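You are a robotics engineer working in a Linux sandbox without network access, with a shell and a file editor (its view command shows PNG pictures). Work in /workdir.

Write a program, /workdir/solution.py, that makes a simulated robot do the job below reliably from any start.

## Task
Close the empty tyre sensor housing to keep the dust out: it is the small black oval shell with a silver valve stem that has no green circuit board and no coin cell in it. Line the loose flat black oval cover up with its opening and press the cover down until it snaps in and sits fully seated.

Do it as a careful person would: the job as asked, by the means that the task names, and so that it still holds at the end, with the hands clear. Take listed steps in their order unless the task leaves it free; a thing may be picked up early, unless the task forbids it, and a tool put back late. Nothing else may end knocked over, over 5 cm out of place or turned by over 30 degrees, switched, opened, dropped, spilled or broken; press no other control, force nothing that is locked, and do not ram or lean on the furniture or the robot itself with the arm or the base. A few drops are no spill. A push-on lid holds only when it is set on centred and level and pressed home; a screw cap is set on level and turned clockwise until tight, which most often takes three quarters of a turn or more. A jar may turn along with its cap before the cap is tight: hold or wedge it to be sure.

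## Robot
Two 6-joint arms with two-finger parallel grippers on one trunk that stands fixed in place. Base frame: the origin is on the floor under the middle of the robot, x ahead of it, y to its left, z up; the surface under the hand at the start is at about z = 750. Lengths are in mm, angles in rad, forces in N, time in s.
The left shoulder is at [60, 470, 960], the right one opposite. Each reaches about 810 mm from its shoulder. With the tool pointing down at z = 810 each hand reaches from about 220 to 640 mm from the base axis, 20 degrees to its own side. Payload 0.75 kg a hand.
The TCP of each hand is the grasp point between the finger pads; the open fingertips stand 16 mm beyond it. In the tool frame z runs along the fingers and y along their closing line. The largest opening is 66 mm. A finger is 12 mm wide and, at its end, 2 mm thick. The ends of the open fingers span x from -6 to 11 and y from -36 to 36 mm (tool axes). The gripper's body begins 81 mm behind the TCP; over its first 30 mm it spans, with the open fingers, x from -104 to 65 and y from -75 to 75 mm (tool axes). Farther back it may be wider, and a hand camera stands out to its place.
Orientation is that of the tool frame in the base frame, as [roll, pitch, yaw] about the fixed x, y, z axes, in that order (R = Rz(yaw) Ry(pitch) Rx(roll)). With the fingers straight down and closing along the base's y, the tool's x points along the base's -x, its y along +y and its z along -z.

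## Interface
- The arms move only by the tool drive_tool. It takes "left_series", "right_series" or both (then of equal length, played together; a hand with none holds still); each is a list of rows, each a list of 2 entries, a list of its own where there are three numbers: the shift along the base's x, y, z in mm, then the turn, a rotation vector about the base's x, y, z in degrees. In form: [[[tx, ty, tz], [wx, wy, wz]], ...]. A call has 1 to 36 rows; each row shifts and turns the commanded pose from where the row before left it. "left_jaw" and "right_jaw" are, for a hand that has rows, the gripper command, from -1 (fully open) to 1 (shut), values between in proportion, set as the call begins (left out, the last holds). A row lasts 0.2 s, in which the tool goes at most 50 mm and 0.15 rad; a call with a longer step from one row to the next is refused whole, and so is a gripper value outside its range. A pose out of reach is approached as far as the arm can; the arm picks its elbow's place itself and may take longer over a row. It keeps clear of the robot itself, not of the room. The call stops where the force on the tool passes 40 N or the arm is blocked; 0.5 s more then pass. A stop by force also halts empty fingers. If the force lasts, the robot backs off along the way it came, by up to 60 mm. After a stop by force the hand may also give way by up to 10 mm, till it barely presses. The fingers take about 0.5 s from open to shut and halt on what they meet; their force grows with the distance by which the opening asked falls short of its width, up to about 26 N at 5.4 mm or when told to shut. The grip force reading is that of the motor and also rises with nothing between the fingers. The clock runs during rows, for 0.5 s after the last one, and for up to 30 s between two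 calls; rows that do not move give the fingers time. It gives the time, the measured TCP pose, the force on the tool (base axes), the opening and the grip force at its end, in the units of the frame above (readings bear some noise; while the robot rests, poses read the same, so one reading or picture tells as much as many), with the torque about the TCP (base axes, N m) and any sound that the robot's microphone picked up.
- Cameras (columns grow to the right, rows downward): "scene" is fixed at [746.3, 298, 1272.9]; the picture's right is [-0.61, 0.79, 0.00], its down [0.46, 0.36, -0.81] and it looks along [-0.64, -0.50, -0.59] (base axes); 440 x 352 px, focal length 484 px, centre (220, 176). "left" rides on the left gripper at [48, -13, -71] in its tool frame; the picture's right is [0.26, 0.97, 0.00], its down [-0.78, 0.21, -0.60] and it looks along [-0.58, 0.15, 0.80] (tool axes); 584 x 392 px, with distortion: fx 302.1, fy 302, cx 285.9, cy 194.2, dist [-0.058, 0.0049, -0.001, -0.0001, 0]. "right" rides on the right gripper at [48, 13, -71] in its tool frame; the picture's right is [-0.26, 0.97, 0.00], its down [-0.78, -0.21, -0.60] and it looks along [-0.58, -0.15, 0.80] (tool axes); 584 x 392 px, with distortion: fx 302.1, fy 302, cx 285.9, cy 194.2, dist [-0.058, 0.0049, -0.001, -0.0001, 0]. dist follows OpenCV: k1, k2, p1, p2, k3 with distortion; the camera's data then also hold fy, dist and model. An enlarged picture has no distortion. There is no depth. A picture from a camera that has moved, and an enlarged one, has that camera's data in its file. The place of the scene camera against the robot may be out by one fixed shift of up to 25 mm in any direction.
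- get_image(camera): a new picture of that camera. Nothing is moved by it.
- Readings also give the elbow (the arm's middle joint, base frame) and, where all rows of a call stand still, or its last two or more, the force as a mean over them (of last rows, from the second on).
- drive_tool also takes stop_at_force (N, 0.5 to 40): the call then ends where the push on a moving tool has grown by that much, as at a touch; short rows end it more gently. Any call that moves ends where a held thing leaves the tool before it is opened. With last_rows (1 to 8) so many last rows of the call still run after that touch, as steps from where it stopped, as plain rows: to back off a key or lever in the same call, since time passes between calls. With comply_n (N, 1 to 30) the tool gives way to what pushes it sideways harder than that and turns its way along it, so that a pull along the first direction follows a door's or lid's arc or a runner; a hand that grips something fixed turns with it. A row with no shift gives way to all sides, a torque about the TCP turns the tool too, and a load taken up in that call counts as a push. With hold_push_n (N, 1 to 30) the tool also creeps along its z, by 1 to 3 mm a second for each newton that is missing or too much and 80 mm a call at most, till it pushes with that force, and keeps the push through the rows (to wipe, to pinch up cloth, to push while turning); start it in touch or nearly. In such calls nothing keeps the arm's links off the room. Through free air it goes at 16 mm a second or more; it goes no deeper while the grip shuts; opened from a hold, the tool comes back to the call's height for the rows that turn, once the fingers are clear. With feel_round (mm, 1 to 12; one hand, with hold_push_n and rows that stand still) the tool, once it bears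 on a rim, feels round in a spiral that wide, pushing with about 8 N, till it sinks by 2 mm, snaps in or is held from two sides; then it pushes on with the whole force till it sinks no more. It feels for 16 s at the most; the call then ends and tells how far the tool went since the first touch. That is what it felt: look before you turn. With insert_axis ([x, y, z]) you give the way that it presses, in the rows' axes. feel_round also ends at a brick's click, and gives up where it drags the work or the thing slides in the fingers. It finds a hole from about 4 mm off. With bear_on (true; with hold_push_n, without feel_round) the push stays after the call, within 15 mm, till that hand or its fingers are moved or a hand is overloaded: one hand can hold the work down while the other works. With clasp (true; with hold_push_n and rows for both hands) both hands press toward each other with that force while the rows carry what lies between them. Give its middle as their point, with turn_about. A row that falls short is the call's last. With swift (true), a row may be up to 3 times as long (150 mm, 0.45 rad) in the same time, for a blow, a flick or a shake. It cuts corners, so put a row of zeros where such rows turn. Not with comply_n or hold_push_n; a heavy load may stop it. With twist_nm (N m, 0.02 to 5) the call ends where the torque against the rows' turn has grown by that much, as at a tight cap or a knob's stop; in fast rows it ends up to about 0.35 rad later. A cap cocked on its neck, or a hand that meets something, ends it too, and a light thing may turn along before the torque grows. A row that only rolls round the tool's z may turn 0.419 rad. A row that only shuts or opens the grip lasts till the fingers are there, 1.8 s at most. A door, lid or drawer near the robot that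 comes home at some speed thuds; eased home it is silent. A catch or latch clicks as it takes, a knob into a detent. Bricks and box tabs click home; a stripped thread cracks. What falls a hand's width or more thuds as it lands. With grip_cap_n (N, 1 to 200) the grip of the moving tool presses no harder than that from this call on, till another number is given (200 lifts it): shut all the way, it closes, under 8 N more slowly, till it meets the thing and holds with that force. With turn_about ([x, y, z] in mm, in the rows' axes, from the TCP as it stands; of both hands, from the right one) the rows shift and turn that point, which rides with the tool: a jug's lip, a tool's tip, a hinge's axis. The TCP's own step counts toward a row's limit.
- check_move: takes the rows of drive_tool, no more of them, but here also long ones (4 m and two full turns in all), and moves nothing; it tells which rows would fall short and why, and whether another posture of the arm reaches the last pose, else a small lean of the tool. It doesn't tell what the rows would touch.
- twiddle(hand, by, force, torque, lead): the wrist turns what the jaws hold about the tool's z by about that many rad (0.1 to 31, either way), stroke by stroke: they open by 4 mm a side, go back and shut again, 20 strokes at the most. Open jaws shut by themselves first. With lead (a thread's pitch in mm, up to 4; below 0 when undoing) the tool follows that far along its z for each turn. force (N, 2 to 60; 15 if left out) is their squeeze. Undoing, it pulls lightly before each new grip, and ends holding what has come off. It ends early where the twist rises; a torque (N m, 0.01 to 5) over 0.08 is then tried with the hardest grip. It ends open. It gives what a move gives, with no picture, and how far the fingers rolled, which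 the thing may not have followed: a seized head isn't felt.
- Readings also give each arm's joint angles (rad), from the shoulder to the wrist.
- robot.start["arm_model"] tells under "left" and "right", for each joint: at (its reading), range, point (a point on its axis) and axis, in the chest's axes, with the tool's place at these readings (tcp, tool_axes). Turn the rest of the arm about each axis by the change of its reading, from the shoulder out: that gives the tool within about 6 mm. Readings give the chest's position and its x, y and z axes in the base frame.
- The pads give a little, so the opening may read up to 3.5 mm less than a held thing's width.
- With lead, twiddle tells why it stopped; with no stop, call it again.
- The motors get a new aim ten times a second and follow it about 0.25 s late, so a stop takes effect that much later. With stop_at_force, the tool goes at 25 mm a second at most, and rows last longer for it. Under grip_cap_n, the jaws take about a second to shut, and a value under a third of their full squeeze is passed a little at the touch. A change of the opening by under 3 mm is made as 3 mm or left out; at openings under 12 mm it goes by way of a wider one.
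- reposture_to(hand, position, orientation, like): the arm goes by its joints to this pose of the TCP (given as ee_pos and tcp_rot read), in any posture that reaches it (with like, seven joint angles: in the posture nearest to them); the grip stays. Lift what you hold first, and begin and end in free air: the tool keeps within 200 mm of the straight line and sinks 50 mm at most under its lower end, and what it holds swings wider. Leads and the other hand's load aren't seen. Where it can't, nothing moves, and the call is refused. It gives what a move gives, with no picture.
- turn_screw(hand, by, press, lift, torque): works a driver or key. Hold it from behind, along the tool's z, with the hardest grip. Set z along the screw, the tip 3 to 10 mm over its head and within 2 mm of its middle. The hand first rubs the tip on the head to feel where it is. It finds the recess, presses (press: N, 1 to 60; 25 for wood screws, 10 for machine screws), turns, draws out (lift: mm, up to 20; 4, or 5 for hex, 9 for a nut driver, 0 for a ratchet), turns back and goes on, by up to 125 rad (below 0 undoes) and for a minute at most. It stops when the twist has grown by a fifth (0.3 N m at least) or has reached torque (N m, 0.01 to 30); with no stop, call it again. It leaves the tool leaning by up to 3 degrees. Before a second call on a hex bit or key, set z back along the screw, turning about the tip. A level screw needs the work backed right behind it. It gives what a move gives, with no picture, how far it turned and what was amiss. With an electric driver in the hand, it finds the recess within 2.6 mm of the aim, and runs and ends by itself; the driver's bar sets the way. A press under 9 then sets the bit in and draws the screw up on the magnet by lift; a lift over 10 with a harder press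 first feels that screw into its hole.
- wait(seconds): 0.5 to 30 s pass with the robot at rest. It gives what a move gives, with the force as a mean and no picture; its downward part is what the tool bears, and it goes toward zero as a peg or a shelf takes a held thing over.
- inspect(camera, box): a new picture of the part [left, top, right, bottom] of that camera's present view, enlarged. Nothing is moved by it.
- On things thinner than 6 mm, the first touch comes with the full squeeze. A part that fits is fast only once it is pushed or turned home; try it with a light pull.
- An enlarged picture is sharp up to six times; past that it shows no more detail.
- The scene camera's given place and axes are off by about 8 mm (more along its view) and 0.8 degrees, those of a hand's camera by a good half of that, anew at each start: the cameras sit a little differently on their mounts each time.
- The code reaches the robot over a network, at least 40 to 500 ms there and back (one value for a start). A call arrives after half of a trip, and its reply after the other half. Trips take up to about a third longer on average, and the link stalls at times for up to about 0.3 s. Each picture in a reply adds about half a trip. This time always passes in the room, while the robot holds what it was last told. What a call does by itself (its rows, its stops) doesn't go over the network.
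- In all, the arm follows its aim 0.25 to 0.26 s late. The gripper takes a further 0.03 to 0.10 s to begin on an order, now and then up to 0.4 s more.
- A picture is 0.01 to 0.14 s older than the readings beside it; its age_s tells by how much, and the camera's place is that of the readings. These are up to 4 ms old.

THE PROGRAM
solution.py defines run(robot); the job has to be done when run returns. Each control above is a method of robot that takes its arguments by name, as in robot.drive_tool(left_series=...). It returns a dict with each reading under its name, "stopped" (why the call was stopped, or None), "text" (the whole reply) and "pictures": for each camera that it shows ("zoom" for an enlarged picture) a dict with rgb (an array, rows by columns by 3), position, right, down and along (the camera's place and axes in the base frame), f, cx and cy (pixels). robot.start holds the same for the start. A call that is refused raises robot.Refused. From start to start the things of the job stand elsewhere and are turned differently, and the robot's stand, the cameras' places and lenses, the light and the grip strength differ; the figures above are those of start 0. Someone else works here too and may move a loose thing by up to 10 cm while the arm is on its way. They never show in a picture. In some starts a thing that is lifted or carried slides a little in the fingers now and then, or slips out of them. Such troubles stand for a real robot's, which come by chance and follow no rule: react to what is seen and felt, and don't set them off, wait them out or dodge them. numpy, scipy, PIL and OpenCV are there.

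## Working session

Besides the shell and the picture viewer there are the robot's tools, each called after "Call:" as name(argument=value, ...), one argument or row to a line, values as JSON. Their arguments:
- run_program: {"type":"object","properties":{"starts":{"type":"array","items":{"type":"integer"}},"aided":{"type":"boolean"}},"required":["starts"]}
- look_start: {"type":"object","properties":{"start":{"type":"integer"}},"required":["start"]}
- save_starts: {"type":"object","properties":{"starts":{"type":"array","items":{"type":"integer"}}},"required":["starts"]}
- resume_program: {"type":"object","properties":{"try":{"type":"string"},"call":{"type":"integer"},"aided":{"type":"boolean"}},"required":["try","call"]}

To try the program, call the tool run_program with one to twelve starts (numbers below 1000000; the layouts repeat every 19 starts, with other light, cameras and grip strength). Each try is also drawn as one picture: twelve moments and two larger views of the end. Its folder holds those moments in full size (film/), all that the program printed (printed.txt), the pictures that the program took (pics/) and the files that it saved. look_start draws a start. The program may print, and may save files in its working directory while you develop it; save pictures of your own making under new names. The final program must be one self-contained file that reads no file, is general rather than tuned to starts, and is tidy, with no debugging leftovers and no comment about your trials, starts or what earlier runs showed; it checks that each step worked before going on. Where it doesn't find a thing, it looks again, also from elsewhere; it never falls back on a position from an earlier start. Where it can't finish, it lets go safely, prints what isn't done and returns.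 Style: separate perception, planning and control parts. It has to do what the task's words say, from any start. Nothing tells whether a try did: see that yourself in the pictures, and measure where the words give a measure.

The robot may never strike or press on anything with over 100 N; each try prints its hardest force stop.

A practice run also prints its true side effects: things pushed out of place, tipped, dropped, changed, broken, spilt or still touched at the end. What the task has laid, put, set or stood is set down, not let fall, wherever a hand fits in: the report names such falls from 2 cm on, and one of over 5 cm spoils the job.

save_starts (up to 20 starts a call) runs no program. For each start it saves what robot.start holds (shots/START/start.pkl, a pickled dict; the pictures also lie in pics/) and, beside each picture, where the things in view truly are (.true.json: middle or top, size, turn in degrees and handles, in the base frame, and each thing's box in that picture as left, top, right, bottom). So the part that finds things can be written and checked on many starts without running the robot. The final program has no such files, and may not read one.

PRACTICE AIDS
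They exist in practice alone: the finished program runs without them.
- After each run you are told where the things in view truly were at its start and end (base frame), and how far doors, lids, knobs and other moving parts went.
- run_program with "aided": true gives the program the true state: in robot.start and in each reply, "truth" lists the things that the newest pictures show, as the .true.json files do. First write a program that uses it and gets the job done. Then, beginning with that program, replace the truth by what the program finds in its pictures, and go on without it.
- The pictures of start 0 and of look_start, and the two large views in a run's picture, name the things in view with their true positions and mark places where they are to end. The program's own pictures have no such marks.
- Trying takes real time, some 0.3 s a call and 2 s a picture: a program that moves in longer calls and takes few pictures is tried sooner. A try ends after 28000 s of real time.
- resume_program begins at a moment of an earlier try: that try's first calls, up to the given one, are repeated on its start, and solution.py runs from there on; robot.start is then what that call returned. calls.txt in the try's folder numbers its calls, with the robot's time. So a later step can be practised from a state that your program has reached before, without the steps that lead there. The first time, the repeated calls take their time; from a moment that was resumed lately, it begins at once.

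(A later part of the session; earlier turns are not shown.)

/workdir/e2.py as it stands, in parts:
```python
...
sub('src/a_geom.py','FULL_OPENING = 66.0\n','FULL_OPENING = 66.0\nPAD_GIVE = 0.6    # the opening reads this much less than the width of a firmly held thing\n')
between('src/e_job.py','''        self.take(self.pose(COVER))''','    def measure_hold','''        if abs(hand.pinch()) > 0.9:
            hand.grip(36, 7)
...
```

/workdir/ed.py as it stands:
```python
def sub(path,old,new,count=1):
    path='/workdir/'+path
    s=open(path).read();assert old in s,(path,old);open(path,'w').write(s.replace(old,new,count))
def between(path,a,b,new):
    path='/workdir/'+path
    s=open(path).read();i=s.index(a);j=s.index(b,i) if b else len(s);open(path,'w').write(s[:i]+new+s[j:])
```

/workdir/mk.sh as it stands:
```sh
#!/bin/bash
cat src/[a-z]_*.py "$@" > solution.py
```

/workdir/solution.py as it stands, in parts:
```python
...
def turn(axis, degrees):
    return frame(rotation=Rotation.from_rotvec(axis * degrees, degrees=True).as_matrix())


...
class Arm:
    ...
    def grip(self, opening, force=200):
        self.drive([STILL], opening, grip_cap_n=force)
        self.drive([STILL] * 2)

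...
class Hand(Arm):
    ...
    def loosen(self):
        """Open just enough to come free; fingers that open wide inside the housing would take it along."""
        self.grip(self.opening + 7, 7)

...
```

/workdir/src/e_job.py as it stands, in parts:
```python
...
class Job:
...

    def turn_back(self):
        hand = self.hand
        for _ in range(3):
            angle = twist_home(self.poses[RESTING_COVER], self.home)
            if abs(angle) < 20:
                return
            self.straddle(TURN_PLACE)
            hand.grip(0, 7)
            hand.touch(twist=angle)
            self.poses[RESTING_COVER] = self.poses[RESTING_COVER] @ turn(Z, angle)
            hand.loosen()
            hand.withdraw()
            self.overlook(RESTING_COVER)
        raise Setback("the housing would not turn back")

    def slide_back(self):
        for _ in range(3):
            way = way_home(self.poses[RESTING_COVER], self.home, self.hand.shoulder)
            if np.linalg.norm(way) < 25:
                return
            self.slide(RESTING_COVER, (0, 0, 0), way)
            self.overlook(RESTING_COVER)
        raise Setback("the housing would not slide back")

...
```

```bash
cd /workdir; for s in 216 214; do echo == $s; grep "truth housing" runs/054_start$s/dbg.txt | uniq | cut -c1-70; sed -n '/FORCED/,$p' runs/054_start$s/dbg.txt | grep -vE "press_harder|slid |truth r cover" | sed -E 's/np.float64//g; s/([0-9]\.[0-9]{2})[0-9]+/\1/g; s/ +/ /g' | cut -c1-160; done; grep FORCED runs/054_*/dbg.txt
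```

```text
== 216
      truth housing [482.0, -4.0, 763.0] 31.0 0 [750.0, 776.0]
      truth housing [464.0, -52.0, 763.0] 17.0 0 [750.0, 776.0]
      truth housing [461.0, -59.0, 763.0] 15.0 0 [750.0, 776.0]
      truth housing [449.0, -92.0, 763.0] 8.0 0 [750.0, 776.0]
      truth housing [449.0, -91.0, 763.0] 8.0 0 [750.0, 776.0]
      truth housing [449.0, -93.0, 763.0] 11.0 0 [750.0, 776.0]
      truth housing [463.0, -101.0, 765.0] -12.0 3 [750.0, 780.0]
      truth housing [462.0, -101.0, 763.0] -12.0 0 [750.0, 776.0]
      truth housing [463.0, -99.0, 763.0] -18.0 0 [750.0, 776.0]
      truth housing [464.0, -97.0, 763.0] -18.0 0 [750.0, 776.0]
      truth housing [511.0, -7.0, 763.0] -20.0 0 [750.0, 776.0]
FORCED TURN -24.0 home [484. -22. 760.]
 travel r [ 430. -116. 824.] -173 err [-0.3 -0.2 -4.1 -0.4 0.2 0.4]
[38] c134 r straddle<turn_back cove mark rel [ -23.34 -0.79 -59.98 -0.44 -0.57 -178.16] abs [ 452.7 -112.8 760.2] 9.0 [0. 0.]
 travel r [ 431. -116. 792.] -171 err [ 1.8 -1.1 4. 0.3 -0.2 -0.2]
[39] c136 r straddle<turn_back cove mark rel [-21.54 -1.07 -36.14 -0.39 -0.37 177.18] abs [ 454.1 -112.8 760.2] 6.0 [0. 0.]
 travel r [ 432. -115. 775.] -174 err [-0.8 -0.1 0.3 0.1 0.2 0.1]
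 settle 142 [-0.35 -0.92 -0.64 -0.14 0.46 0.09]
 travel r [ 433. -114. 771.] -174 err [-1.2 -1.4 -3.5 -0.4 0.4 -0. ]
 touch moved [ 0.38 1.85 -14.63 0.15 -0.28 -0.09] z 752.74 [-5.1, -5.31, 6.72]
 touch moved [0. 0. 0. 0. 0. 0.] z 752.74 [-5.86, -6.35, 9.4]
 truth housing [449.0, -93.0, 763.0] 11.0 0 [750.0, 776.0]
 grip 0 -> 30.7 [ 0.95 -3.93 -0.09]
 truth housing [463.0, -101.0, 765.0] -12.0 3 [750.0, 780.0]
 touch moved [ 6.89 -0.1 -0.09 1.22 -2.83 -23.42] z 752.56 [10.3, 1.42, 9.21]
 truth housing [462.0, -101.0, 763.0] -12.0 0 [750.0, 776.0]
 grip 37.7 -> 38.5 [0.1 1.78 0.58]
 truth housing [463.0, -99.0, 763.0] -18.0 0 [750.0, 776.0]
 withdraw 799 [-4.18 8.49 45.41 1.29 -0.75 -0.3 ]
 travel r [ 436. -107. 860.] 162 err [ 1. 1.3 -1.4 0.2 -0.2 0.3]
 travel r [411. -99. 868.] 162 err [ 2.1 2.2 4.5 0.5 -0.6 -0.1]
[40] c155 r overlook<turn_back cove mark rel [ -32.48 5.68 -111.19 16.31 1.05 -179.23] abs [ 443.7 -111.1 761.1] -18.0 [-0. 10.]
 travel r [ 444. -111. 821.] 161 err [-2.1 -1.4 -2.2 -0.5 0.6 -0.2]
[41] c157 r slide<slide_back<p cove mark rel [ -8.31 16.98 -56.97 -25.94 -20.4 172.98] abs [ 455.5 -120.7 761.1] -21.0 [ 0. 10.]
 travel r [ 455. -121. 796.] 158 err [-1.3 -0.9 1.7 0.2 -0.1 -0.2]
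[42] c159 r slide<slide_back<p cove mark rel [ 0.74 8.88 -35.85 -27.24 -22.93 175.36] abs [ 458.2 -122.6 761.1] -21.0 [ 0. 10.]
 grip 0 -> 0.0 [-0.14 -0.56 -1.18]
 travel r [ 458. -123. 776.] 158 err [ 0.8 0. 1.3 0.1 -0. 0.1]
 settle 164 [-0.36 -0.71 -2.21 -0.33 0.25 -0.07]
 travel r [ 459. -122. 773.] 158 err [-0.6 0.4 -0.5 0.1 0.1 -0.2]
 truth housing [464.0, -97.0, 763.0] -18.0 0 [750.0, 776.0]
 touch moved [ 0.37 0.4 -8.7 -0.01 0.13 -0.01] z 764.17 [-5.65, -4.89, 7.39]
 truth housing [511.0, -7.0, 763.0] -20.0 0 [750.0, 776.0]
 touch moved [45.03 91.61 -0.68 0.4 -0.53 0.19] z 763.49 [-16.09, -17.29, 7.75]
 travel r [500. -27. 792.] 158 err [-1.1 -1. -6.8 -0.3 0.4 0. ]
 travel r [499. -28. 792.] 158 err [ 0.1 0.1 -1.7 0.1 -0.1 0.1]
 withdraw 790 [-4.03 1.08 26.77 -0.38 0.27 0.62]
 travel r [499. -28. 860.] 159 err [-1.8 -1.9 -1.3 -0.3 0.2 -0.2]
 travel r [475. -24. 875.] 161 err [ 0.8 1.5 -0.8 -0.2 -0.1 0.2]
[43] c174 r overlook<slide_bac cove mark rel [ -27.31 22.84 -109.85 -11.54 -26.4 177.48] abs [499.8 -20. 761.1] -18.0 [-0. 10.]
 travel r [ 250. -380. 950.] 180 err [ 2.8 1.4 4.2 1.2 -1.8 0.2]
== 214
      truth housing [326.0, 21.0, 763.0] 22.0 0 [750.0, 776.0]
      truth housing [326.0, 20.0, 763.0] 22.0 0 [750.0, 776.0]
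      truth housing [326.0, 24.0, 763.0] 18.0 0 [750.0, 776.0]
      truth housing [319.0, 27.0, 763.0] 42.0 1 [750.0, 776.0]
      truth housing [319.0, 27.0, 763.0] 42.0 0 [750.0, 776.0]
FORCED TURN 27.5 home [330. 2. 759.]
 travel l [312. -5. 822.] -160 err [-1.7 -0.3 -2.6 -0.1 0.2 0. ]
[17] c78 l straddle<turn_back cove mark rel [-24.47 1.92 -59.08 -0.03 0.22 -1.98] abs [333.9 1.7 760.2] -162.0 [0. 0.]
 travel l [313. -5. 792.] -162 err [ 0.4 -1.8 2. -0.3 -0.3 0.2]
[18] c80 l straddle<turn_back cove mark rel [-22.73 -2.73 -34.1 -0.34 -0.19 -0.2 ] abs [334.3 2.6 760.2] -162.0 [0. 0.]
 travel l [313. -4. 775.] -162 err [-0.6 -0.7 1.9 -0.2 -0.2 0.1]
 settle 85 [-0.42 -0.34 -0.14 0.48 0.36 0.2 ]
 travel l [314. -4. 770.] -162 err [-0.8 1.8 -1.2 0. -0.1 0. ]
 touch moved [ 0.12 0.54 -19.08 0.16 0.29 -0. ] z 750.05 [-3.47, 5.56, 6.39]
 touch moved [-0. 0.02 0. 0.05 0.02 0. ] z 750.05 [-4.34, 7.25, 9.41]
 truth housing [326.0, 24.0, 763.0] 18.0 0 [750.0, 776.0]
 grip 0 -> 32.2 [-0.66 1.92 -0.09]
 truth housing [319.0, 27.0, 763.0] 42.0 1 [750.0, 776.0]
 touch moved [ 4.6 -1.67 0.44 0.08 -0.63 27.33] z 750.39 [1.36, 1.31, 8.99]
 truth housing [319.0, 27.0, 763.0] 42.0 0 [750.0, 776.0]
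 grip 37.9 -> 38.0 [-0.27 0.62 -0.09]
 withdraw 789 [-0.71 -2.4 39.13 -0.33 0.07 0.11]
 travel l [316. -3. 860.] -135 err [-0.1 -0.7 -3.4 0.3 0.3 0. ]
 travel l [366. 35. 868.] 46 err [ 0.5 3.7 -3. 0.2 0.3 -0. ]
[19] c98 l overlook<turn_back cove mark rel [ -40.6 8.25 -104.63 -0.21 0.56 173.51] abs [331.3 15.5 760.2] -141.0 [0. 0.]
 travel l [250. 380. 950.] 180 err [ 1.6 0.8 7.2 -0.4 -1.8 -0.2]
runs/054_start201/dbg.txt:FORCED TURN -26.6 home [538. -84. 765.]
runs/054_start202/dbg.txt:FORCED TURN -25.9 home [452. -19. 761.]
runs/054_start212/dbg.txt:FORCED TURN 23.3 home [ 383. -102.  763.]
runs/054_start213/dbg.txt:FORCED TURN 27.0 home [355. -96. 758.]
runs/054_start214/dbg.txt:FORCED TURN 27.5 home [330.   2. 759.]
runs/054_start215/dbg.txt:FORCED TURN 23.8 home [378. -32. 761.]
runs/054_start216/dbg.txt:FORCED TURN -24.0 home [484. -22. 760.]
runs/054_start217/dbg.txt:FORCED TURN -26.0 home [ 358. -165.  760.]
```

```bash
cd /workdir; python3 - <<'E'
from ed import *
sub('src/e_job.py','''@ turn(Z, angle)
            hand.loosen()''','''@ turn(Z, angle)
            hand.grip(50)''')
sub('src/e_job.py','''    def turn_back(self):
''','''    def turn_back(self):
        """If the closed housing has come to lie turned, turn it back on the table by its long sides."""
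''')
sub('src/e_job.py','''    def slide_back(self):
''','''    def slide_back(self):
        """If the closed housing is out of its place, slide it back by its cover."""
''')
E
./mk.sh; python3 -c "import solution"; awk 'length>120' solution.py; cp solution.py old/final_055.py
```

```text
(no output)
```

Call:
run_program(
  starts=[218,219,220,221,222,231,232,233,234,235,236,228],
)

```text
start 218: the program ran to its end; ended at 153 s after 121 calls; force stops 0; side effects: none; picture: runs/055_start218/film.png
truly, at the start (base frame, mm): empty sensor housing middle [376.0, -121.0, 763.0], turned -171.0 degrees; valve nut middle [375.0, -134.0, 764.0], turned to 0.0 degrees (shut 0.0, open 720.0); sensor cover middle [400.0, 150.0, 751.0], turned -90.0 degrees; spares box lid middle [620.0, 226.0, 898.0], turned to -0.0 degrees (shut 0.0, open 150.0); spares box middle [622.0, 235.0, 825.0], turned -21.0 degrees; old coin cell middle [600.0, -106.0, 753.0], turned -77.0 degrees; sensor board middle [606.0, -130.0, 753.0], turned -77.0 degrees; nail brush middle [490.0, 480.0, 767.0], turned -115.0 degrees; thread spool middle [664.0, 218.0, 774.0], turned -90.0 degrees; zip bag flap middle [626.0, -6.0, 752.0], turned to -0.0 degrees (shut 0.0, open 120.0); zip bag middle [637.0, -20.0, 753.0], turned -90.0 degrees; new coin cell middle [649.0, -34.0, 753.0], turned 28.0 degrees; zip bag flap middle [666.0, -107.0, 752.0], turned to -0.0 degrees (shut 0.0, open 120.0); zip bag middle [675.0, -121.0, 753.0], turned -90.0 degrees; new coin cell middle [684.0, -87.0, 755.0], turned -65.0 degrees; new coin cell middle [688.0, -134.0, 753.0], turned -132.0 degrees
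truly, at the end (base frame, mm): empty sensor housing middle [376.0, -121.0, 763.0], turned -171.0 degrees; valve nut middle [375.0, -134.0, 764.0], turned to 0.0 degrees (shut 0.0, open 720.0); bare sensor board middle [522.0, -497.0, 753.0], turned -95.0 degrees; sensor cover middle [373.0, -102.0, 761.0], turned -171.0 degrees; tester button middle [550.0, -543.0, 774.0], slid to -0.0 (shut 0.0, open 2.0); new coin cell middle [511.0, -602.0, 753.0], turned -50.0 degrees; spares box lid middle [620.0, 226.0, 898.0], turned to -0.0 degrees (shut 0.0, open 150.0); spares box middle [622.0, 235.0, 825.0], turned -21.0 degrees; cell tester middle [600.0, -535.0, 764.0], turned -90.0 degrees; reader switch middle [559.0, -630.0, 777.0], slid to 0.0 (shut 0.0, open 12.0); sponge middle [565.0, 620.0, 766.0]
truly, parts that move: valve nut turns from 0 (shut) to 720 (open) degrees: 0 at the start, 0 to 0 on the way, 0 at the end; spares box lid turns from 0 (shut) to 150 (open) degrees: -0 at the start, -0 to -0 on the way, -0 at the end; zip bag flap turns from 0 (shut) to 120 (open) degrees: -0 at the start, -0 to -0 on the way, -0 at the end; zip bag flap turns from 0 (shut) to 120 (open) degrees: -0 at the start, -0 to -0 on the way, -0 at the end; lamp switch slides from 0 (shut) to 12 (open) mm: 12 at the start, 12 to 12 on the way, 12 at the end; tester button slides from 0 (shut) to 2 (open) mm: -0 at the start, -0 to -0 on the way, -0 at the end; reader switch slides from 0 (shut) to 12 (open) mm: 0 at the start, 0 to 0 on the way, 0 at the end; zip bag flap turns from 0 (shut) to 120 (open) degrees: -0 at the start, -0 to -0 on the way, -0 at the end

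start 219: the program ran to its end; ended at 99 s after 73 calls; force stops 0; side effects: none; picture: runs/055_start219/film.png
truly, at the start (base frame, mm): empty sensor housing middle [334.0, 29.0, 763.0], turned -104.0 degrees; spares box lid middle [620.0, 176.0, 898.0], turned to -0.0 degrees (shut 0.0, open 150.0); nail brush middle [490.0, 430.0, 767.0], turned -115.0 degrees; valve nut middle [345.0, 23.0, 764.0], turned to 0.0 degrees (shut 0.0, open 720.0); spares box middle [622.0, 184.0, 825.0], turned -21.0 degrees; sensor cover middle [400.0, 100.0, 751.0], turned -90.0 degrees; thread spool middle [664.0, 168.0, 774.0], turned -90.0 degrees; old coin cell middle [600.0, -156.0, 753.0], turned -77.0 degrees; sponge middle [565.0, 570.0, 766.0]; sensor board middle [606.0, -181.0, 753.0], turned -77.0 degrees; zip bag flap middle [626.0, -56.0, 752.0], turned to -0.0 degrees (shut 0.0, open 120.0); zip bag middle [637.0, -70.0, 753.0], turned -90.0 degrees; new coin cell middle [649.0, -85.0, 753.0], turned 28.0 degrees; zip bag flap middle [666.0, -157.0, 752.0], turned to -0.0 degrees (shut 0.0, open 120.0); new coin cell middle [684.0, -137.0, 755.0], turned -66.0 degrees; zip bag middle [675.0, -171.0, 753.0], turned -90.0 degrees
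truly, at the end (base frame, mm): empty sensor housing middle [333.0, 29.0, 763.0], turned -104.0 degrees; bare sensor board middle [522.0, -547.0, 753.0], turned -95.0 degrees; sensor cover middle [315.0, 34.0, 761.0], turned -104.0 degrees; spares box lid middle [620.0, 176.0, 898.0], turned to -0.0 degrees (shut 0.0, open 150.0); valve nut middle [345.0, 23.0, 764.0], turned to 0.0 degrees (shut 0.0, open 720.0); marker pen middle [490.0, 680.0, 759.0], turned -15.0 degrees; spares box middle [622.0, 184.0, 825.0], turned -21.0 degrees
truly, parts that move: spares box lid turns from 0 (shut) to 150 (open) degrees: -0 at the start, -0 to -0 on the way, -0 at the end; valve nut turns from 0 (shut) to 720 (open) degrees: 0 at the start, 0 to 0 on the way, 0 at the end; zip bag flap turns from 0 (shut) to 120 (open) degrees: -0 at the start, -0 to -0 on the way, -0 at the end; zip bag flap turns from 0 (shut) to 120 (open) degrees: -0 at the start, -0 to -0 on the way, -0 at the end; lamp switch slides from 0 (shut) to 12 (open) mm: 12 at the start, 12 to 12 on the way, 12 at the end; tester button slides from 0 (shut) to 2 (open) mm: -0 at the start, -0 to -0 on the way, -0 at the end; valve nut turns from 0 (shut) to 720 (open) degrees: 0 at the start, 0 to 0 on the way, 0 at the end; valve nut turns from 0 (shut) to 720 (open) degrees: 0 at the start, 0 to 0 on the way, 0 at the end

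start 220: the program ran to its end; ended at 250 s after 195 calls; force stops 0; side effects: none; picture: runs/055_start220/film.png
truly, at the start (base frame, mm): empty sensor housing middle [523.0, -104.0, 763.0], turned 123.0 degrees; valve nut middle [510.0, -108.0, 764.0], turned to 0.0 degrees (shut 0.0, open 720.0); sensor cover middle [400.0, 100.0, 751.0], turned -90.0 degrees; old coin cell middle [600.0, -156.0, 753.0], turned -77.0 degrees; sensor board middle [606.0, -181.0, 753.0], turned -77.0 degrees; spares box lid middle [620.0, 176.0, 898.0], turned to -0.0 degrees (shut 0.0, open 150.0); zip bag middle [637.0, -70.0, 753.0], turned -90.0 degrees; new coin cell middle [649.0, -85.0, 753.0], turned 28.0 degrees; zip bag flap middle [666.0, -157.0, 752.0], turned to -0.0 degrees (shut 0.0, open 120.0); spares box middle [622.0, 184.0, 825.0], turned -21.0 degrees; zip bag middle [675.0, -171.0, 753.0], turned -90.0 degrees; new coin cell middle [684.0, -137.0, 755.0], turned -66.0 degrees; new coin cell middle [688.0, -184.0, 753.0], turned -132.0 degrees; zip bag middle [699.0, -123.0, 755.0], turned -90.0 degrees; zip bag flap middle [710.0, -111.0, 755.0], turned to -0.0 degrees (shut 0.0, open 120.0); sensor board middle [699.0, -38.0, 755.0], turned -83.0 degrees
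truly, at the end (base frame, mm): empty sensor housing middle [530.0, -87.0, 763.0], turned 127.0 degrees; bare sensor board middle [522.0, -547.0, 753.0], turned -95.0 degrees; tester button middle [550.0, -593.0, 774.0], slid to -0.0 (shut 0.0, open 2.0); sponge middle [565.0, 570.0, 766.0]; spares box lid middle [620.0, 176.0, 898.0], turned to -0.0 degrees (shut 0.0, open 150.0); marker pen middle [490.0, 680.0, 759.0], turned -15.0 degrees; valve nut middle [518.0, -92.0, 764.0], turned to 0.0 degrees (shut 0.0, open 720.0); spares box middle [622.0, 184.0, 825.0], turned -21.0 degrees
truly, parts that move: valve nut turns from 0 (shut) to 720 (open) degrees: 0 at the start, 0 to 0 on the way, 0 at the end; spares box lid turns from 0 (shut) to 150 (open) degrees: -0 at the start, -0 to -0 on the way, -0 at the end; zip bag flap turns from 0 (shut) to 120 (open) degrees: -0 at the start, -0 to -0 on the way, -0 at the end; zip bag flap turns from 0 (shut) to 120 (open) degrees: -0 at the start, -0 to -0 on the way, -0 at the end; lamp switch slides from 0 (shut) to 12 (open) mm: 12 at the start, 12 to 12 on the way, 12 at the end; tester button slides from 0 (shut) to 2 (open) mm: -0 at the start, -0 to -0 on the way, -0 at the end; zip bag flap turns from 0 (shut) to 120 (open) degrees: -0 at the start, -0 to -0 on the way, -0 at the end; zip bag flap turns from 0 (shut) to 120 (open) degrees: -0 at the start, -0 to -0 on the way, -0 at the end
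Setback: the housing is not where it was.

start 221: the program ran to its end; ended at 185 s after 154 calls; force stops 0; side effects: none; picture: runs/055_start221/film.png
truly, at the start (base frame, mm): empty sensor housing middle [462.0, 0.0, 763.0], turned -20.0 degrees; spares box lid middle [670.0, 176.0, 898.0], turned to -0.0 degrees (shut 0.0, open 150.0); nail brush middle [540.0, 430.0, 767.0], turned -115.0 degrees; sensor cover middle [450.0, 100.0, 751.0], turned -90.0 degrees; spares box middle [672.0, 184.0, 825.0], turned -21.0 degrees; valve nut middle [469.0, 11.0, 764.0], turned to 0.0 degrees (shut 0.0, open 720.0); sponge middle [615.0, 570.0, 766.0]; old coin cell middle [650.0, -156.0, 753.0], turned -77.0 degrees; sensor board middle [656.0, -181.0, 753.0], turned -77.0 degrees; zip bag flap middle [676.0, -56.0, 752.0], turned to -0.0 degrees (shut 0.0, open 120.0); zip bag middle [687.0, -70.0, 753.0], turned -90.0 degrees; new coin cell middle [699.0, -85.0, 753.0], turned 28.0 degrees
truly, at the end (base frame, mm): empty sensor housing middle [466.0, 3.0, 763.0], turned -20.0 degrees; nail brush middle [540.0, 430.0, 767.0], turned -115.0 degrees; bare sensor board middle [572.0, -547.0, 753.0], turned -95.0 degrees; tester button middle [600.0, -593.0, 774.0], slid to -0.0 (shut 0.0, open 2.0)
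truly, parts that move: spares box lid turns from 0 (shut) to 150 (open) degrees: -0 at the start, -0 to -0 on the way, -0 at the end; valve nut turns from 0 (shut) to 720 (open) degrees: 0 at the start, 0 to 0 on the way, 0 at the end; zip bag flap turns from 0 (shut) to 120 (open) degrees: -0 at the start, -0 to -0 on the way, -0 at the end; lamp switch slides from 0 (shut) to 12 (open) mm: 12 at the start, 12 to 12 on the way, 12 at the end; tester button slides from 0 (shut) to 2 (open) mm: -0 at the start, -0 to -0 on the way, -0 at the end; zip bag flap turns from 0 (shut) to 120 (open) degrees: -0 at the start, -0 to -0 on the way, -0 at the end; zip bag flap turns from 0 (shut) to 120 (open) degrees: -0 at the start, -0 to -0 on the way, -0 at the end; zip bag flap turns from 0 (shut) to 120 (open) degrees: -0 at the start, -0 to -0 on the way, -0 at the end

start 222: the program ran to its end; ended at 187 s after 149 calls; force stops 0; side effects: none; picture: runs/055_start222/film.png
truly, at the start (base frame, mm): empty sensor housing middle [458.0, 34.0, 763.0], turned 42.0 degrees; sensor cover middle [400.0, 150.0, 751.0], turned -90.0 degrees; spares box lid middle [620.0, 226.0, 898.0], turned to -0.0 degrees (shut 0.0, open 150.0); spares box middle [622.0, 235.0, 825.0], turned -21.0 degrees; valve nut middle [452.0, 46.0, 764.0], turned to 0.0 degrees (shut 0.0, open 720.0); old coin cell middle [600.0, -106.0, 753.0], turned -77.0 degrees; zip bag flap middle [626.0, -6.0, 752.0], turned to -0.0 degrees (shut 0.0, open 120.0); sensor board middle [606.0, -130.0, 753.0], turned -77.0 degrees; sponge middle [565.0, 620.0, 766.0]; old coin cell middle [696.0, 37.0, 755.0], turned -83.0 degrees
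truly, at the end (base frame, mm): empty sensor housing middle [455.0, 31.0, 763.0], turned 42.0 degrees; nail brush middle [490.0, 480.0, 767.0], turned -115.0 degrees; bare sensor board middle [522.0, -497.0, 753.0], turned -95.0 degrees; tester button middle [550.0, -543.0, 774.0], slid to -0.0 (shut 0.0, open 2.0); new coin cell middle [511.0, -602.0, 753.0], turned -50.0 degrees; spares box lid middle [620.0, 226.0, 898.0], turned to -0.0 degrees (shut 0.0, open 150.0); spares box middle [622.0, 235.0, 825.0], turned -21.0 degrees; cell tester middle [600.0, -535.0, 764.0], turned -90.0 degrees; reader switch middle [559.0, -630.0, 777.0], slid to 0.0 (shut 0.0, open 12.0); valve nut middle [449.0, 43.0, 764.0], turned to 0.0 degrees (shut 0.0, open 720.0); sponge middle [565.0, 620.0, 766.0]
truly, parts that move: spares box lid turns from 0 (shut) to 150 (open) degrees: -0 at the start, -0 to -0 on the way, -0 at the end; valve nut turns from 0 (shut) to 720 (open) degrees: 0 at the start, 0 to 0 on the way, 0 at the end; zip bag flap turns from 0 (shut) to 120 (open) degrees: -0 at the start, -0 to -0 on the way, -0 at the end; lamp switch slides from 0 (shut) to 12 (open) mm: 12 at the start, 12 to 12 on the way, 12 at the end; tester button slides from 0 (shut) to 2 (open) mm: -0 at the start, -0 to -0 on the way, -0 at the end; reader switch slides from 0 (shut) to 12 (open) mm: 0 at the start, 0 to 0 on the way, 0 at the end; valve nut turns from 0 (shut) to 720 (open) degrees: 0 at the start, 0 to 0 on the way, 0 at the end; zip bag flap turns from 0 (shut) to 120 (open) degrees: -0 at the start, -0 to -0 on the way, -0 at the end

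start 231: the program ran to its end; ended at 142 s after 122 calls; force stops 0; side effects: none; picture: runs/055_start231/film.png
truly, at the start (base frame, mm): empty sensor housing middle [376.0, -116.0, 763.0], turned 152.0 degrees; valve nut middle [367.0, -126.0, 764.0], turned to 0.0 degrees (shut 0.0, open 720.0); sensor cover middle [400.0, 100.0, 751.0], turned -90.0 degrees; old coin cell middle [600.0, -156.0, 753.0], turned -77.0 degrees; sensor board middle [606.0, -181.0, 753.0], turned -77.0 degrees; spares box lid middle [620.0, 176.0, 898.0], turned to -0.0 degrees (shut 0.0, open 150.0); zip bag flap middle [626.0, -56.0, 752.0], turned to -0.0 degrees (shut 0.0, open 120.0); zip bag middle [637.0, -70.0, 753.0], turned -90.0 degrees; new coin cell middle [649.0, -85.0, 753.0], turned 28.0 degrees; zip bag flap middle [666.0, -157.0, 752.0], turned to -0.0 degrees (shut 0.0, open 120.0); new coin cell middle [684.0, -137.0, 755.0], turned -66.0 degrees; spares box middle [622.0, 184.0, 825.0], turned -21.0 degrees; zip bag middle [675.0, -171.0, 753.0], turned -90.0 degrees; zip bag middle [699.0, -123.0, 755.0], turned -90.0 degrees; new coin cell middle [688.0, -184.0, 753.0], turned -132.0 degrees; zip bag flap middle [710.0, -111.0, 755.0], turned to -0.0 degrees (shut 0.0, open 120.0)
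truly, at the end (base frame, mm): empty sensor housing middle [376.0, -116.0, 763.0], turned 153.0 degrees; lamp switch middle [283.0, 586.0, 786.0], slid to 12.0 (shut 0.0, open 12.0); nail brush middle [490.0, 430.0, 767.0], turned -115.0 degrees; valve nut middle [367.0, -126.0, 764.0], turned to 0.0 degrees (shut 0.0, open 720.0); sensor cover middle [384.0, -99.0, 761.0], turned 153.0 degrees; bare sensor board middle [522.0, -547.0, 753.0], turned -95.0 degrees; sponge middle [565.0, 570.0, 766.0]; spares box lid middle [620.0, 176.0, 898.0], turned to -0.0 degrees (shut 0.0, open 150.0); marker pen middle [490.0, 680.0, 759.0], turned -15.0 degrees; spares box middle [622.0, 184.0, 825.0], turned -21.0 degrees; cell tester middle [600.0, -585.0, 764.0], turned -90.0 degrees
truly, parts that move: valve nut turns from 0 (shut) to 720 (open) degrees: 0 at the start, 0 to 0 on the way, 0 at the end; spares box lid turns from 0 (shut) to 150 (open) degrees: -0 at the start, -0 to -0 on the way, -0 at the end; zip bag flap turns from 0 (shut) to 120 (open) degrees: -0 at the start, -0 to -0 on the way, -0 at the end; zip bag flap turns from 0 (shut) to 120 (open) degrees: -0 at the start, -0 to -0 on the way, -0 at the end; zip bag flap turns from 0 (shut) to 120 (open) degrees: -0 at the start, -0 to -0 on the way, -0 at the end; lamp switch slides from 0 (shut) to 12 (open) mm: 12 at the start, 12 to 12 on the way, 12 at the end; valve nut turns from 0 (shut) to 720 (open) degrees: 0 at the start, 0 to 0 on the way, 0 at the end; zip bag flap turns from 0 (shut) to 120 (open) degrees: -0 at the start, -0 to -0 on the way, -0 at the end

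start 232: the program ran to its end; ended at 168 s after 115 calls; force stops 0; side effects: none; picture: runs/055_start232/film.png
truly, at the start (base frame, mm): empty sensor housing middle [381.0, -95.0, 763.0], turned -102.0 degrees; valve nut middle [393.0, -101.0, 764.0], turned to 0.0 degrees (shut 0.0, open 720.0); spares box lid middle [620.0, 176.0, 898.0], turned to -0.0 degrees (shut 0.0, open 150.0); sensor cover middle [400.0, 100.0, 751.0], turned -90.0 degrees; old coin cell middle [600.0, -156.0, 753.0], turned -77.0 degrees; sensor board middle [606.0, -180.0, 753.0], turned -77.0 degrees; spares box middle [622.0, 185.0, 825.0], turned -21.0 degrees; zip bag flap middle [626.0, -56.0, 752.0], turned to -0.0 degrees (shut 0.0, open 120.0); zip bag middle [637.0, -70.0, 753.0], turned -90.0 degrees; new coin cell middle [649.0, -84.0, 753.0], turned 28.0 degrees; zip bag flap middle [666.0, -157.0, 752.0], turned to -0.0 degrees (shut 0.0, open 120.0); nail brush middle [490.0, 430.0, 767.0], turned -115.0 degrees; new coin cell middle [684.0, -137.0, 755.0], turned -65.0 degrees; zip bag middle [675.0, -171.0, 753.0], turned -90.0 degrees; zip bag middle [699.0, -123.0, 755.0], turned -90.0 degrees; new coin cell middle [688.0, -184.0, 753.0], turned -132.0 degrees
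truly, at the end (base frame, mm): empty sensor housing middle [381.0, -95.0, 763.0], turned -102.0 degrees; lamp switch middle [283.0, 586.0, 786.0], slid to 12.0 (shut 0.0, open 12.0); nail brush middle [490.0, 430.0, 767.0], turned -115.0 degrees; sensor cover middle [362.0, -91.0, 761.0], turned -102.0 degrees; valve nut middle [393.0, -101.0, 764.0], turned to 0.0 degrees (shut 0.0, open 720.0); bare sensor board middle [522.0, -547.0, 753.0], turned -95.0 degrees; sponge middle [565.0, 570.0, 766.0]; spares box lid middle [620.0, 176.0, 898.0], turned to -0.0 degrees (shut 0.0, open 150.0); marker pen middle [490.0, 680.0, 759.0], turned -15.0 degrees; spares box middle [622.0, 185.0, 825.0], turned -21.0 degrees
truly, parts that move: valve nut turns from 0 (shut) to 720 (open) degrees: 0 at the start, 0 to 0 on the way, 0 at the end; spares box lid turns from 0 (shut) to 150 (open) degrees: -0 at the start, -0 to -0 on the way, -0 at the end; zip bag flap turns from 0 (shut) to 120 (open) degrees: -0 at the start, -0 to -0 on the way, -0 at the end; zip bag flap turns from 0 (shut) to 120 (open) degrees: -0 at the start, -0 to -0 on the way, -0 at the end; lamp switch slides from 0 (shut) to 12 (open) mm: 12 at the start, 12 to 12 on the way, 12 at the end; zip bag flap turns from 0 (shut) to 120 (open) degrees: -0 at the start, -0 to -0 on the way, -0 at the end; valve nut turns from 0 (shut) to 720 (open) degrees: 0 at the start, 0 to 0 on the way, 0 at the end; zip bag flap turns from 0 (shut) to 120 (open) degrees: -0 at the start, -0 to -0 on the way, -0 at the end

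start 233: the program ran to its end; ended at 81 s after 70 calls; force stops 0; side effects: none; picture: runs/055_start233/film.png
truly, at the start (base frame, mm): empty sensor housing middle [326.0, 21.0, 763.0], turned 22.0 degrees; valve nut middle [324.0, 34.0, 764.0], turned to 0.0 degrees (shut 0.0, open 720.0); nail brush middle [540.0, 430.0, 767.0], turned -115.0 degrees; spares box lid middle [670.0, 176.0, 898.0], turned to -0.0 degrees (shut 0.0, open 150.0); sensor cover middle [450.0, 100.0, 751.0], turned -90.0 degrees; spares box middle [672.0, 184.0, 825.0], turned -21.0 degrees; lamp switch middle [333.0, 586.0, 786.0], slid to 12.0 (shut 0.0, open 12.0); old coin cell middle [650.0, -156.0, 753.0], turned -77.0 degrees; sponge middle [615.0, 570.0, 766.0]; sensor board middle [656.0, -181.0, 753.0], turned -77.0 degrees; zip bag flap middle [676.0, -56.0, 752.0], turned to -0.0 degrees (shut 0.0, open 120.0); zip bag middle [687.0, -70.0, 753.0], turned -90.0 degrees; new coin cell middle [699.0, -85.0, 753.0], turned 28.0 degrees; zip bag flap middle [716.0, -157.0, 752.0], turned to -0.0 degrees (shut 0.0, open 120.0)
truly, at the end (base frame, mm): empty sensor housing middle [327.0, 20.0, 763.0], turned 22.0 degrees; nail brush middle [540.0, 430.0, 767.0], turned -115.0 degrees; valve nut middle [325.0, 33.0, 764.0], turned to 0.0 degrees (shut 0.0, open 720.0); bare sensor board middle [572.0, -547.0, 753.0], turned -95.0 degrees; sensor cover middle [334.0, 2.0, 761.0], turned 21.0 degrees; tester button middle [600.0, -593.0, 774.0], slid to -0.0 (shut 0.0, open 2.0)
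truly, parts that move: valve nut turns from 0 (shut) to 720 (open) degrees: 0 at the start, 0 to 0 on the way, 0 at the end; spares box lid turns from 0 (shut) to 150 (open) degrees: -0 at the start, -0 to -0 on the way, -0 at the end; lamp switch slides from 0 (shut) to 12 (open) mm: 12 at the start, 12 to 12 on the way, 12 at the end; zip bag flap turns from 0 (shut) to 120 (open) degrees: -0 at the start, -0 to -0 on the way, -0 at the end; zip bag flap turns from 0 (shut) to 120 (open) degrees: -0 at the start, -0 to -0 on the way, -0 at the end; zip bag flap turns from 0 (shut) to 120 (open) degrees: -0 at the start, -0 to -0 on the way, -0 at the end; tester button slides from 0 (shut) to 2 (open) mm: -0 at the start, -0 to -0 on the way, -0 at the end; valve nut turns from 0 (shut) to 720 (open) degrees: 0 at the start, 0 to 0 on the way, 0 at the end

start 234: the program ran to its end; ended at 291 s after 231 calls; force stops 0; side effects: none; picture: runs/055_start234/film.png
truly, at the start (base frame, mm): empty sensor housing middle [364.0, -33.0, 763.0], turned 93.0 degrees; valve nut middle [351.0, -31.0, 764.0], turned to 0.0 degrees (shut 0.0, open 720.0); old coin cell middle [600.0, -106.0, 753.0], turned -77.0 degrees; sensor board middle [606.0, -131.0, 753.0], turned -77.0 degrees; spares box lid middle [620.0, 226.0, 898.0], turned to -0.0 degrees (shut 0.0, open 150.0); sensor cover middle [400.0, 150.0, 751.0], turned -90.0 degrees; zip bag flap middle [626.0, -6.0, 752.0], turned to -0.0 degrees (shut 0.0, open 120.0); zip bag middle [637.0, -20.0, 753.0], turned -90.0 degrees; new coin cell middle [649.0, -35.0, 753.0], turned 28.0 degrees; zip bag flap middle [666.0, -107.0, 752.0], turned to -0.0 degrees (shut 0.0, open 120.0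); zip bag middle [675.0, -121.0, 753.0], turned -90.0 degrees; new coin cell middle [684.0, -87.0, 755.0], turned -66.0 degrees; spares box middle [622.0, 234.0, 825.0], turned -21.0 degrees; new coin cell middle [688.0, -134.0, 753.0], turned -132.0 degrees; zip bag middle [699.0, -73.0, 755.0], turned -90.0 degrees; zip bag flap middle [710.0, -61.0, 755.0], turned to -0.0 degrees (shut 0.0, open 120.0)
truly, at the end (base frame, mm): empty sensor housing middle [365.0, -33.0, 763.0], turned 94.0 degrees; lamp switch middle [283.0, 636.0, 786.0], slid to 12.0 (shut 0.0, open 12.0); nail brush middle [490.0, 480.0, 767.0], turned -115.0 degrees; bare sensor board middle [522.0, -497.0, 753.0], turned -95.0 degrees; tester button middle [550.0, -543.0, 774.0], slid to -0.0 (shut 0.0, open 2.0); spares box lid middle [620.0, 226.0, 898.0], turned to -0.0 degrees (shut 0.0, open 150.0); valve nut middle [351.0, -30.0, 764.0], turned to 0.0 degrees (shut 0.0, open 720.0); sensor cover middle [384.0, -31.0, 761.0], turned -86.0 degrees; spares box middle [622.0, 234.0, 825.0], turned -21.0 degrees; sponge middle [565.0, 620.0, 766.0]; cell tester middle [600.0, -535.0, 764.0], turned -90.0 degrees
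truly, parts that move: valve nut turns from 0 (shut) to 720 (open) degrees: 0 at the start, 0 to 0 on the way, 0 at the end; spares box lid turns from 0 (shut) to 150 (open) degrees: -0 at the start, -0 to -0 on the way, -0 at the end; zip bag flap turns from 0 (shut) to 120 (open) degrees: -0 at the start, -0 to -0 on the way, -0 at the end; zip bag flap turns from 0 (shut) to 120 (open) degrees: -0 at the start, -0 to -0 on the way, -0 at the end; zip bag flap turns from 0 (shut) to 120 (open) degrees: -0 at the start, -0 to -0 on the way, -0 at the end; lamp switch slides from 0 (shut) to 12 (open) mm: 12 at the start, 12 to 12 on the way, 12 at the end; tester button slides from 0 (shut) to 2 (open) mm: -0 at the start, -0 to -0 on the way, -0 at the end; valve nut turns from 0 (shut) to 720 (open) degrees: 0 at the start, 0 to 0 on the way, 0 at the end
Setback: the left arm stopped in row 4 (left hand): the held thing left the tool; the commanded pose is now the measured one.
Setback: the cover lies too near the housing.
Setback: the right arm stopped (right hand): the held thing left the tool; the commanded pose is now the measured one.

start 235: the program ran to its end; ended at 559 s after 380 calls; force stops 0; side effects: housing empty was pushed out of place; picture: runs/055_start235/film.png
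truly, at the start (base frame, mm): empty sensor housing middle [482.0, -4.0, 763.0], turned 31.0 degrees; valve nut middle [478.0, 9.0, 764.0], turned to 0.0 degrees (shut 0.0, open 720.0); sensor cover middle [450.0, 100.0, 751.0], turned -90.0 degrees; spares box lid middle [670.0, 176.0, 898.0], turned to -0.0 degrees (shut 0.0, open 150.0); nail brush middle [540.0, 430.0, 767.0], turned -115.0 degrees; old coin cell middle [650.0, -156.0, 753.0], turned -77.0 degrees; spares box middle [672.0, 185.0, 825.0], turned -21.0 degrees; sensor board middle [656.0, -180.0, 753.0], turned -77.0 degrees; zip bag flap middle [676.0, -56.0, 752.0], turned to -0.0 degrees (shut 0.0, open 120.0); lamp switch middle [333.0, 586.0, 786.0], slid to 12.0 (shut 0.0, open 12.0); zip bag middle [687.0, -70.0, 753.0], turned -90.0 degrees; new coin cell middle [699.0, -84.0, 753.0], turned 28.0 degrees; zip bag flap middle [716.0, -157.0, 752.0], turned to -0.0 degrees (shut 0.0, open 120.0)
truly, at the end (base frame, mm): empty sensor housing middle [566.0, 26.0, 763.0], turned 64.0 degrees; lamp switch middle [333.0, 586.0, 786.0], slid to 12.0 (shut 0.0, open 12.0); sensor cover middle [450.0, 100.0, 751.0], turned -90.0 degrees; bare sensor board middle [572.0, -547.0, 753.0], turned -95.0 degrees; tester button middle [600.0, -593.0, 774.0], slid to -0.0 (shut 0.0, open 2.0)
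truly, parts that move: valve nut turns from 0 (shut) to 720 (open) degrees: 0 at the start, 0 to 0 on the way, 0 at the end; spares box lid turns from 0 (shut) to 150 (open) degrees: -0 at the start, -0 to -0 on the way, -0 at the end; zip bag flap turns from 0 (shut) to 120 (open) degrees: -0 at the start, -0 to -0 on the way, -0 at the end; lamp switch slides from 0 (shut) to 12 (open) mm: 12 at the start, 12 to 12 on the way, 12 at the end; zip bag flap turns from 0 (shut) to 120 (open) degrees: -0 at the start, -0 to -0 on the way, -0 at the end; tester button slides from 0 (shut) to 2 (open) mm: -0 at the start, -0 to -0 on the way, -0 at the end; valve nut turns from 0 (shut) to 720 (open) degrees: 0 at the start, 0 to 0 on the way, 0 at the end; valve nut turns from 0 (shut) to 720 (open) degrees: 0 at the start, 0 to 0 on the way, 0 at the end
Setback: the housing is not where it was.
Setback: the housing is not where it was.
Setback: the housing is not where it was.
Setback: the housing is not where it was.
Setback: the housing is not where it was.
Setback: the housing is not where it was.
Setback: the housing is not where it was.
Setback: the housing is not where it was.
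Setback: the housing is not where it was.
Setback: the housing is not where it was.
Setback: the housing is not where it was.
Setback: the housing is not where it was.
Not done: the cover has not snapped into the housing.

start 236: the program ran to its end; ended at 146 s after 141 calls; force stops 0; side effects: none; picture: runs/055_start236/film.png
truly, at the start (base frame, mm): empty sensor housing middle [342.0, -159.0, 763.0], turned 59.0 degrees; sensor cover middle [400.0, 50.0, 751.0], turned -90.0 degrees; spares box lid middle [620.0, 126.0, 898.0], turned to -0.0 degrees (shut 0.0, open 150.0); spares box middle [622.0, 135.0, 825.0], turned -21.0 degrees; sensor board middle [606.0, -230.0, 753.0], turned -77.0 degrees; old coin cell middle [600.0, -206.0, 753.0], turned -77.0 degrees; valve nut middle [332.0, -150.0, 764.0], turned to 0.0 degrees (shut 0.0, open 720.0); nail brush middle [490.0, 380.0, 767.0], turned -115.0 degrees; zip bag middle [675.0, -221.0, 753.0], turned -90.0 degrees; new coin cell middle [688.0, -234.0, 753.0], turned -132.0 degrees; new coin cell middle [684.0, -187.0, 755.0], turned -65.0 degrees; bare sensor board middle [522.0, -597.0, 753.0], turned -95.0 degrees; new coin cell middle [649.0, -134.0, 753.0], turned 28.0 degrees; zip bag middle [699.0, -173.0, 755.0], turned -90.0 degrees; zip bag middle [730.0, -233.0, 753.0], turned -90.0 degrees; new coin cell middle [738.0, -236.0, 753.0], turned 12.0 degrees
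truly, at the end (base frame, mm): empty sensor housing middle [342.0, -159.0, 763.0], turned 60.0 degrees; nail brush middle [490.0, 380.0, 767.0], turned -115.0 degrees; sensor cover middle [358.0, -169.0, 761.0], turned -120.0 degrees; valve nut middle [332.0, -150.0, 764.0], turned to 0.0 degrees (shut 0.0, open 720.0); sponge middle [565.0, 520.0, 766.0]; marker pen middle [490.0, 630.0, 759.0], turned -15.0 degrees; bare sensor board middle [522.0, -597.0, 753.0], turned -95.0 degrees; sensor board middle [606.0, -230.0, 753.0], turned -77.0 degrees; old coin cell middle [600.0, -206.0, 753.0], turned -77.0 degrees
truly, parts that move: spares box lid turns from 0 (shut) to 150 (open) degrees: -0 at the start, -0 to -0 on the way, -0 at the end; valve nut turns from 0 (shut) to 720 (open) degrees: 0 at the start, 0 to 0 on the way, 0 at the end; zip bag flap turns from 0 (shut) to 120 (open) degrees: -0 at the start, -0 to -0 on the way, -0 at the end; tester button slides from 0 (shut) to 2 (open) mm: -0 at the start, -0 to -0 on the way, -0 at the end; lamp switch slides from 0 (shut) to 12 (open) mm: 12 at the start, 12 to 12 on the way, 12 at the end; zip bag flap turns from 0 (shut) to 120 (open) degrees: -0 at the start, -0 to -0 on the way, -0 at the end; zip bag flap turns from 0 (shut) to 120 (open) degrees: -0 at the start, -0 to -0 on the way, -0 at the end; zip bag flap turns from 0 (shut) to 120 (open) degrees: -0 at the start, -0 to -0 on the way, -0 at the end
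Setback: the right arm stopped (right hand): the held thing left the tool; the commanded pose is now the measured one.

start 228: the program ran to its end; ended at 295 s after 188 calls; force stops 0; side effects: none; picture: runs/055_start228/film.png
truly, at the start (base frame, mm): empty sensor housing middle [390.0, -135.0, 763.0], turned 67.0 degrees; valve nut middle [380.0, -127.0, 764.0], turned to 0.0 degrees (shut 0.0, open 720.0); sensor cover middle [450.0, 100.0, 751.0], turned -90.0 degrees; old coin cell middle [650.0, -156.0, 753.0], turned -77.0 degrees; sensor board middle [656.0, -181.0, 753.0], turned -77.0 degrees; zip bag flap middle [676.0, -56.0, 752.0], turned to -0.0 degrees (shut 0.0, open 120.0); zip bag middle [687.0, -70.0, 753.0], turned -90.0 degrees; new coin cell middle [699.0, -85.0, 753.0], turned 28.0 degrees; spares box lid middle [670.0, 176.0, 898.0], turned to -0.0 degrees (shut 0.0, open 150.0); zip bag flap middle [716.0, -157.0, 752.0], turned to -0.0 degrees (shut 0.0, open 120.0); zip bag middle [725.0, -171.0, 753.0], turned -90.0 degrees; new coin cell middle [734.0, -137.0, 755.0], turned -66.0 degrees; new coin cell middle [738.0, -184.0, 753.0], turned -132.0 degrees; zip bag middle [749.0, -123.0, 755.0], turned -90.0 degrees; spares box middle [672.0, 184.0, 825.0], turned -21.0 degrees; zip bag flap middle [760.0, -111.0, 755.0], turned to -0.0 degrees (shut 0.0, open 120.0)
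truly, at the end (base frame, mm): empty sensor housing middle [391.0, -134.0, 763.0], turned 67.0 degrees; valve nut middle [380.0, -126.0, 764.0], turned to 0.0 degrees (shut 0.0, open 720.0); sensor cover middle [408.0, -141.0, 761.0], turned -113.0 degrees; nail brush middle [540.0, 430.0, 767.0], turned -115.0 degrees; bare sensor board middle [572.0, -547.0, 753.0], turned -95.0 degrees; tester button middle [600.0, -593.0, 774.0], slid to -0.0 (shut 0.0, open 2.0)
truly, parts that move: valve nut turns from 0 (shut) to 720 (open) degrees: 0 at the start, 0 to 0 on the way, 0 at the end; zip bag flap turns from 0 (shut) to 120 (open) degrees: -0 at the start, -0 to -0 on the way, -0 at the end; spares box lid turns from 0 (shut) to 150 (open) degrees: -0 at the start, -0 to -0 on the way, -0 at the end; zip bag flap turns from 0 (shut) to 120 (open) degrees: -0 at the start, -0 to -0 on the way, -0 at the end; zip bag flap turns from 0 (shut) to 120 (open) degrees: -0 at the start, -0 to -0 on the way, -0 at the end; lamp switch slides from 0 (shut) to 12 (open) mm: 12 at the start, 12 to 12 on the way, 12 at the end; tester button slides from 0 (shut) to 2 (open) mm: -0 at the start, -0 to -0 on the way, -0 at the end; valve nut turns from 0 (shut) to 720 (open) degrees: 0 at the start, 0 to 0 on the way, 0 at the end
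Setback: the left arm stopped in row 5 (left hand): the held thing left the tool; the commanded pose is now the measured one.
Setback: the right arm stopped in row 4 (right hand): the held thing left the tool; the commanded pose is now the measured one.
```

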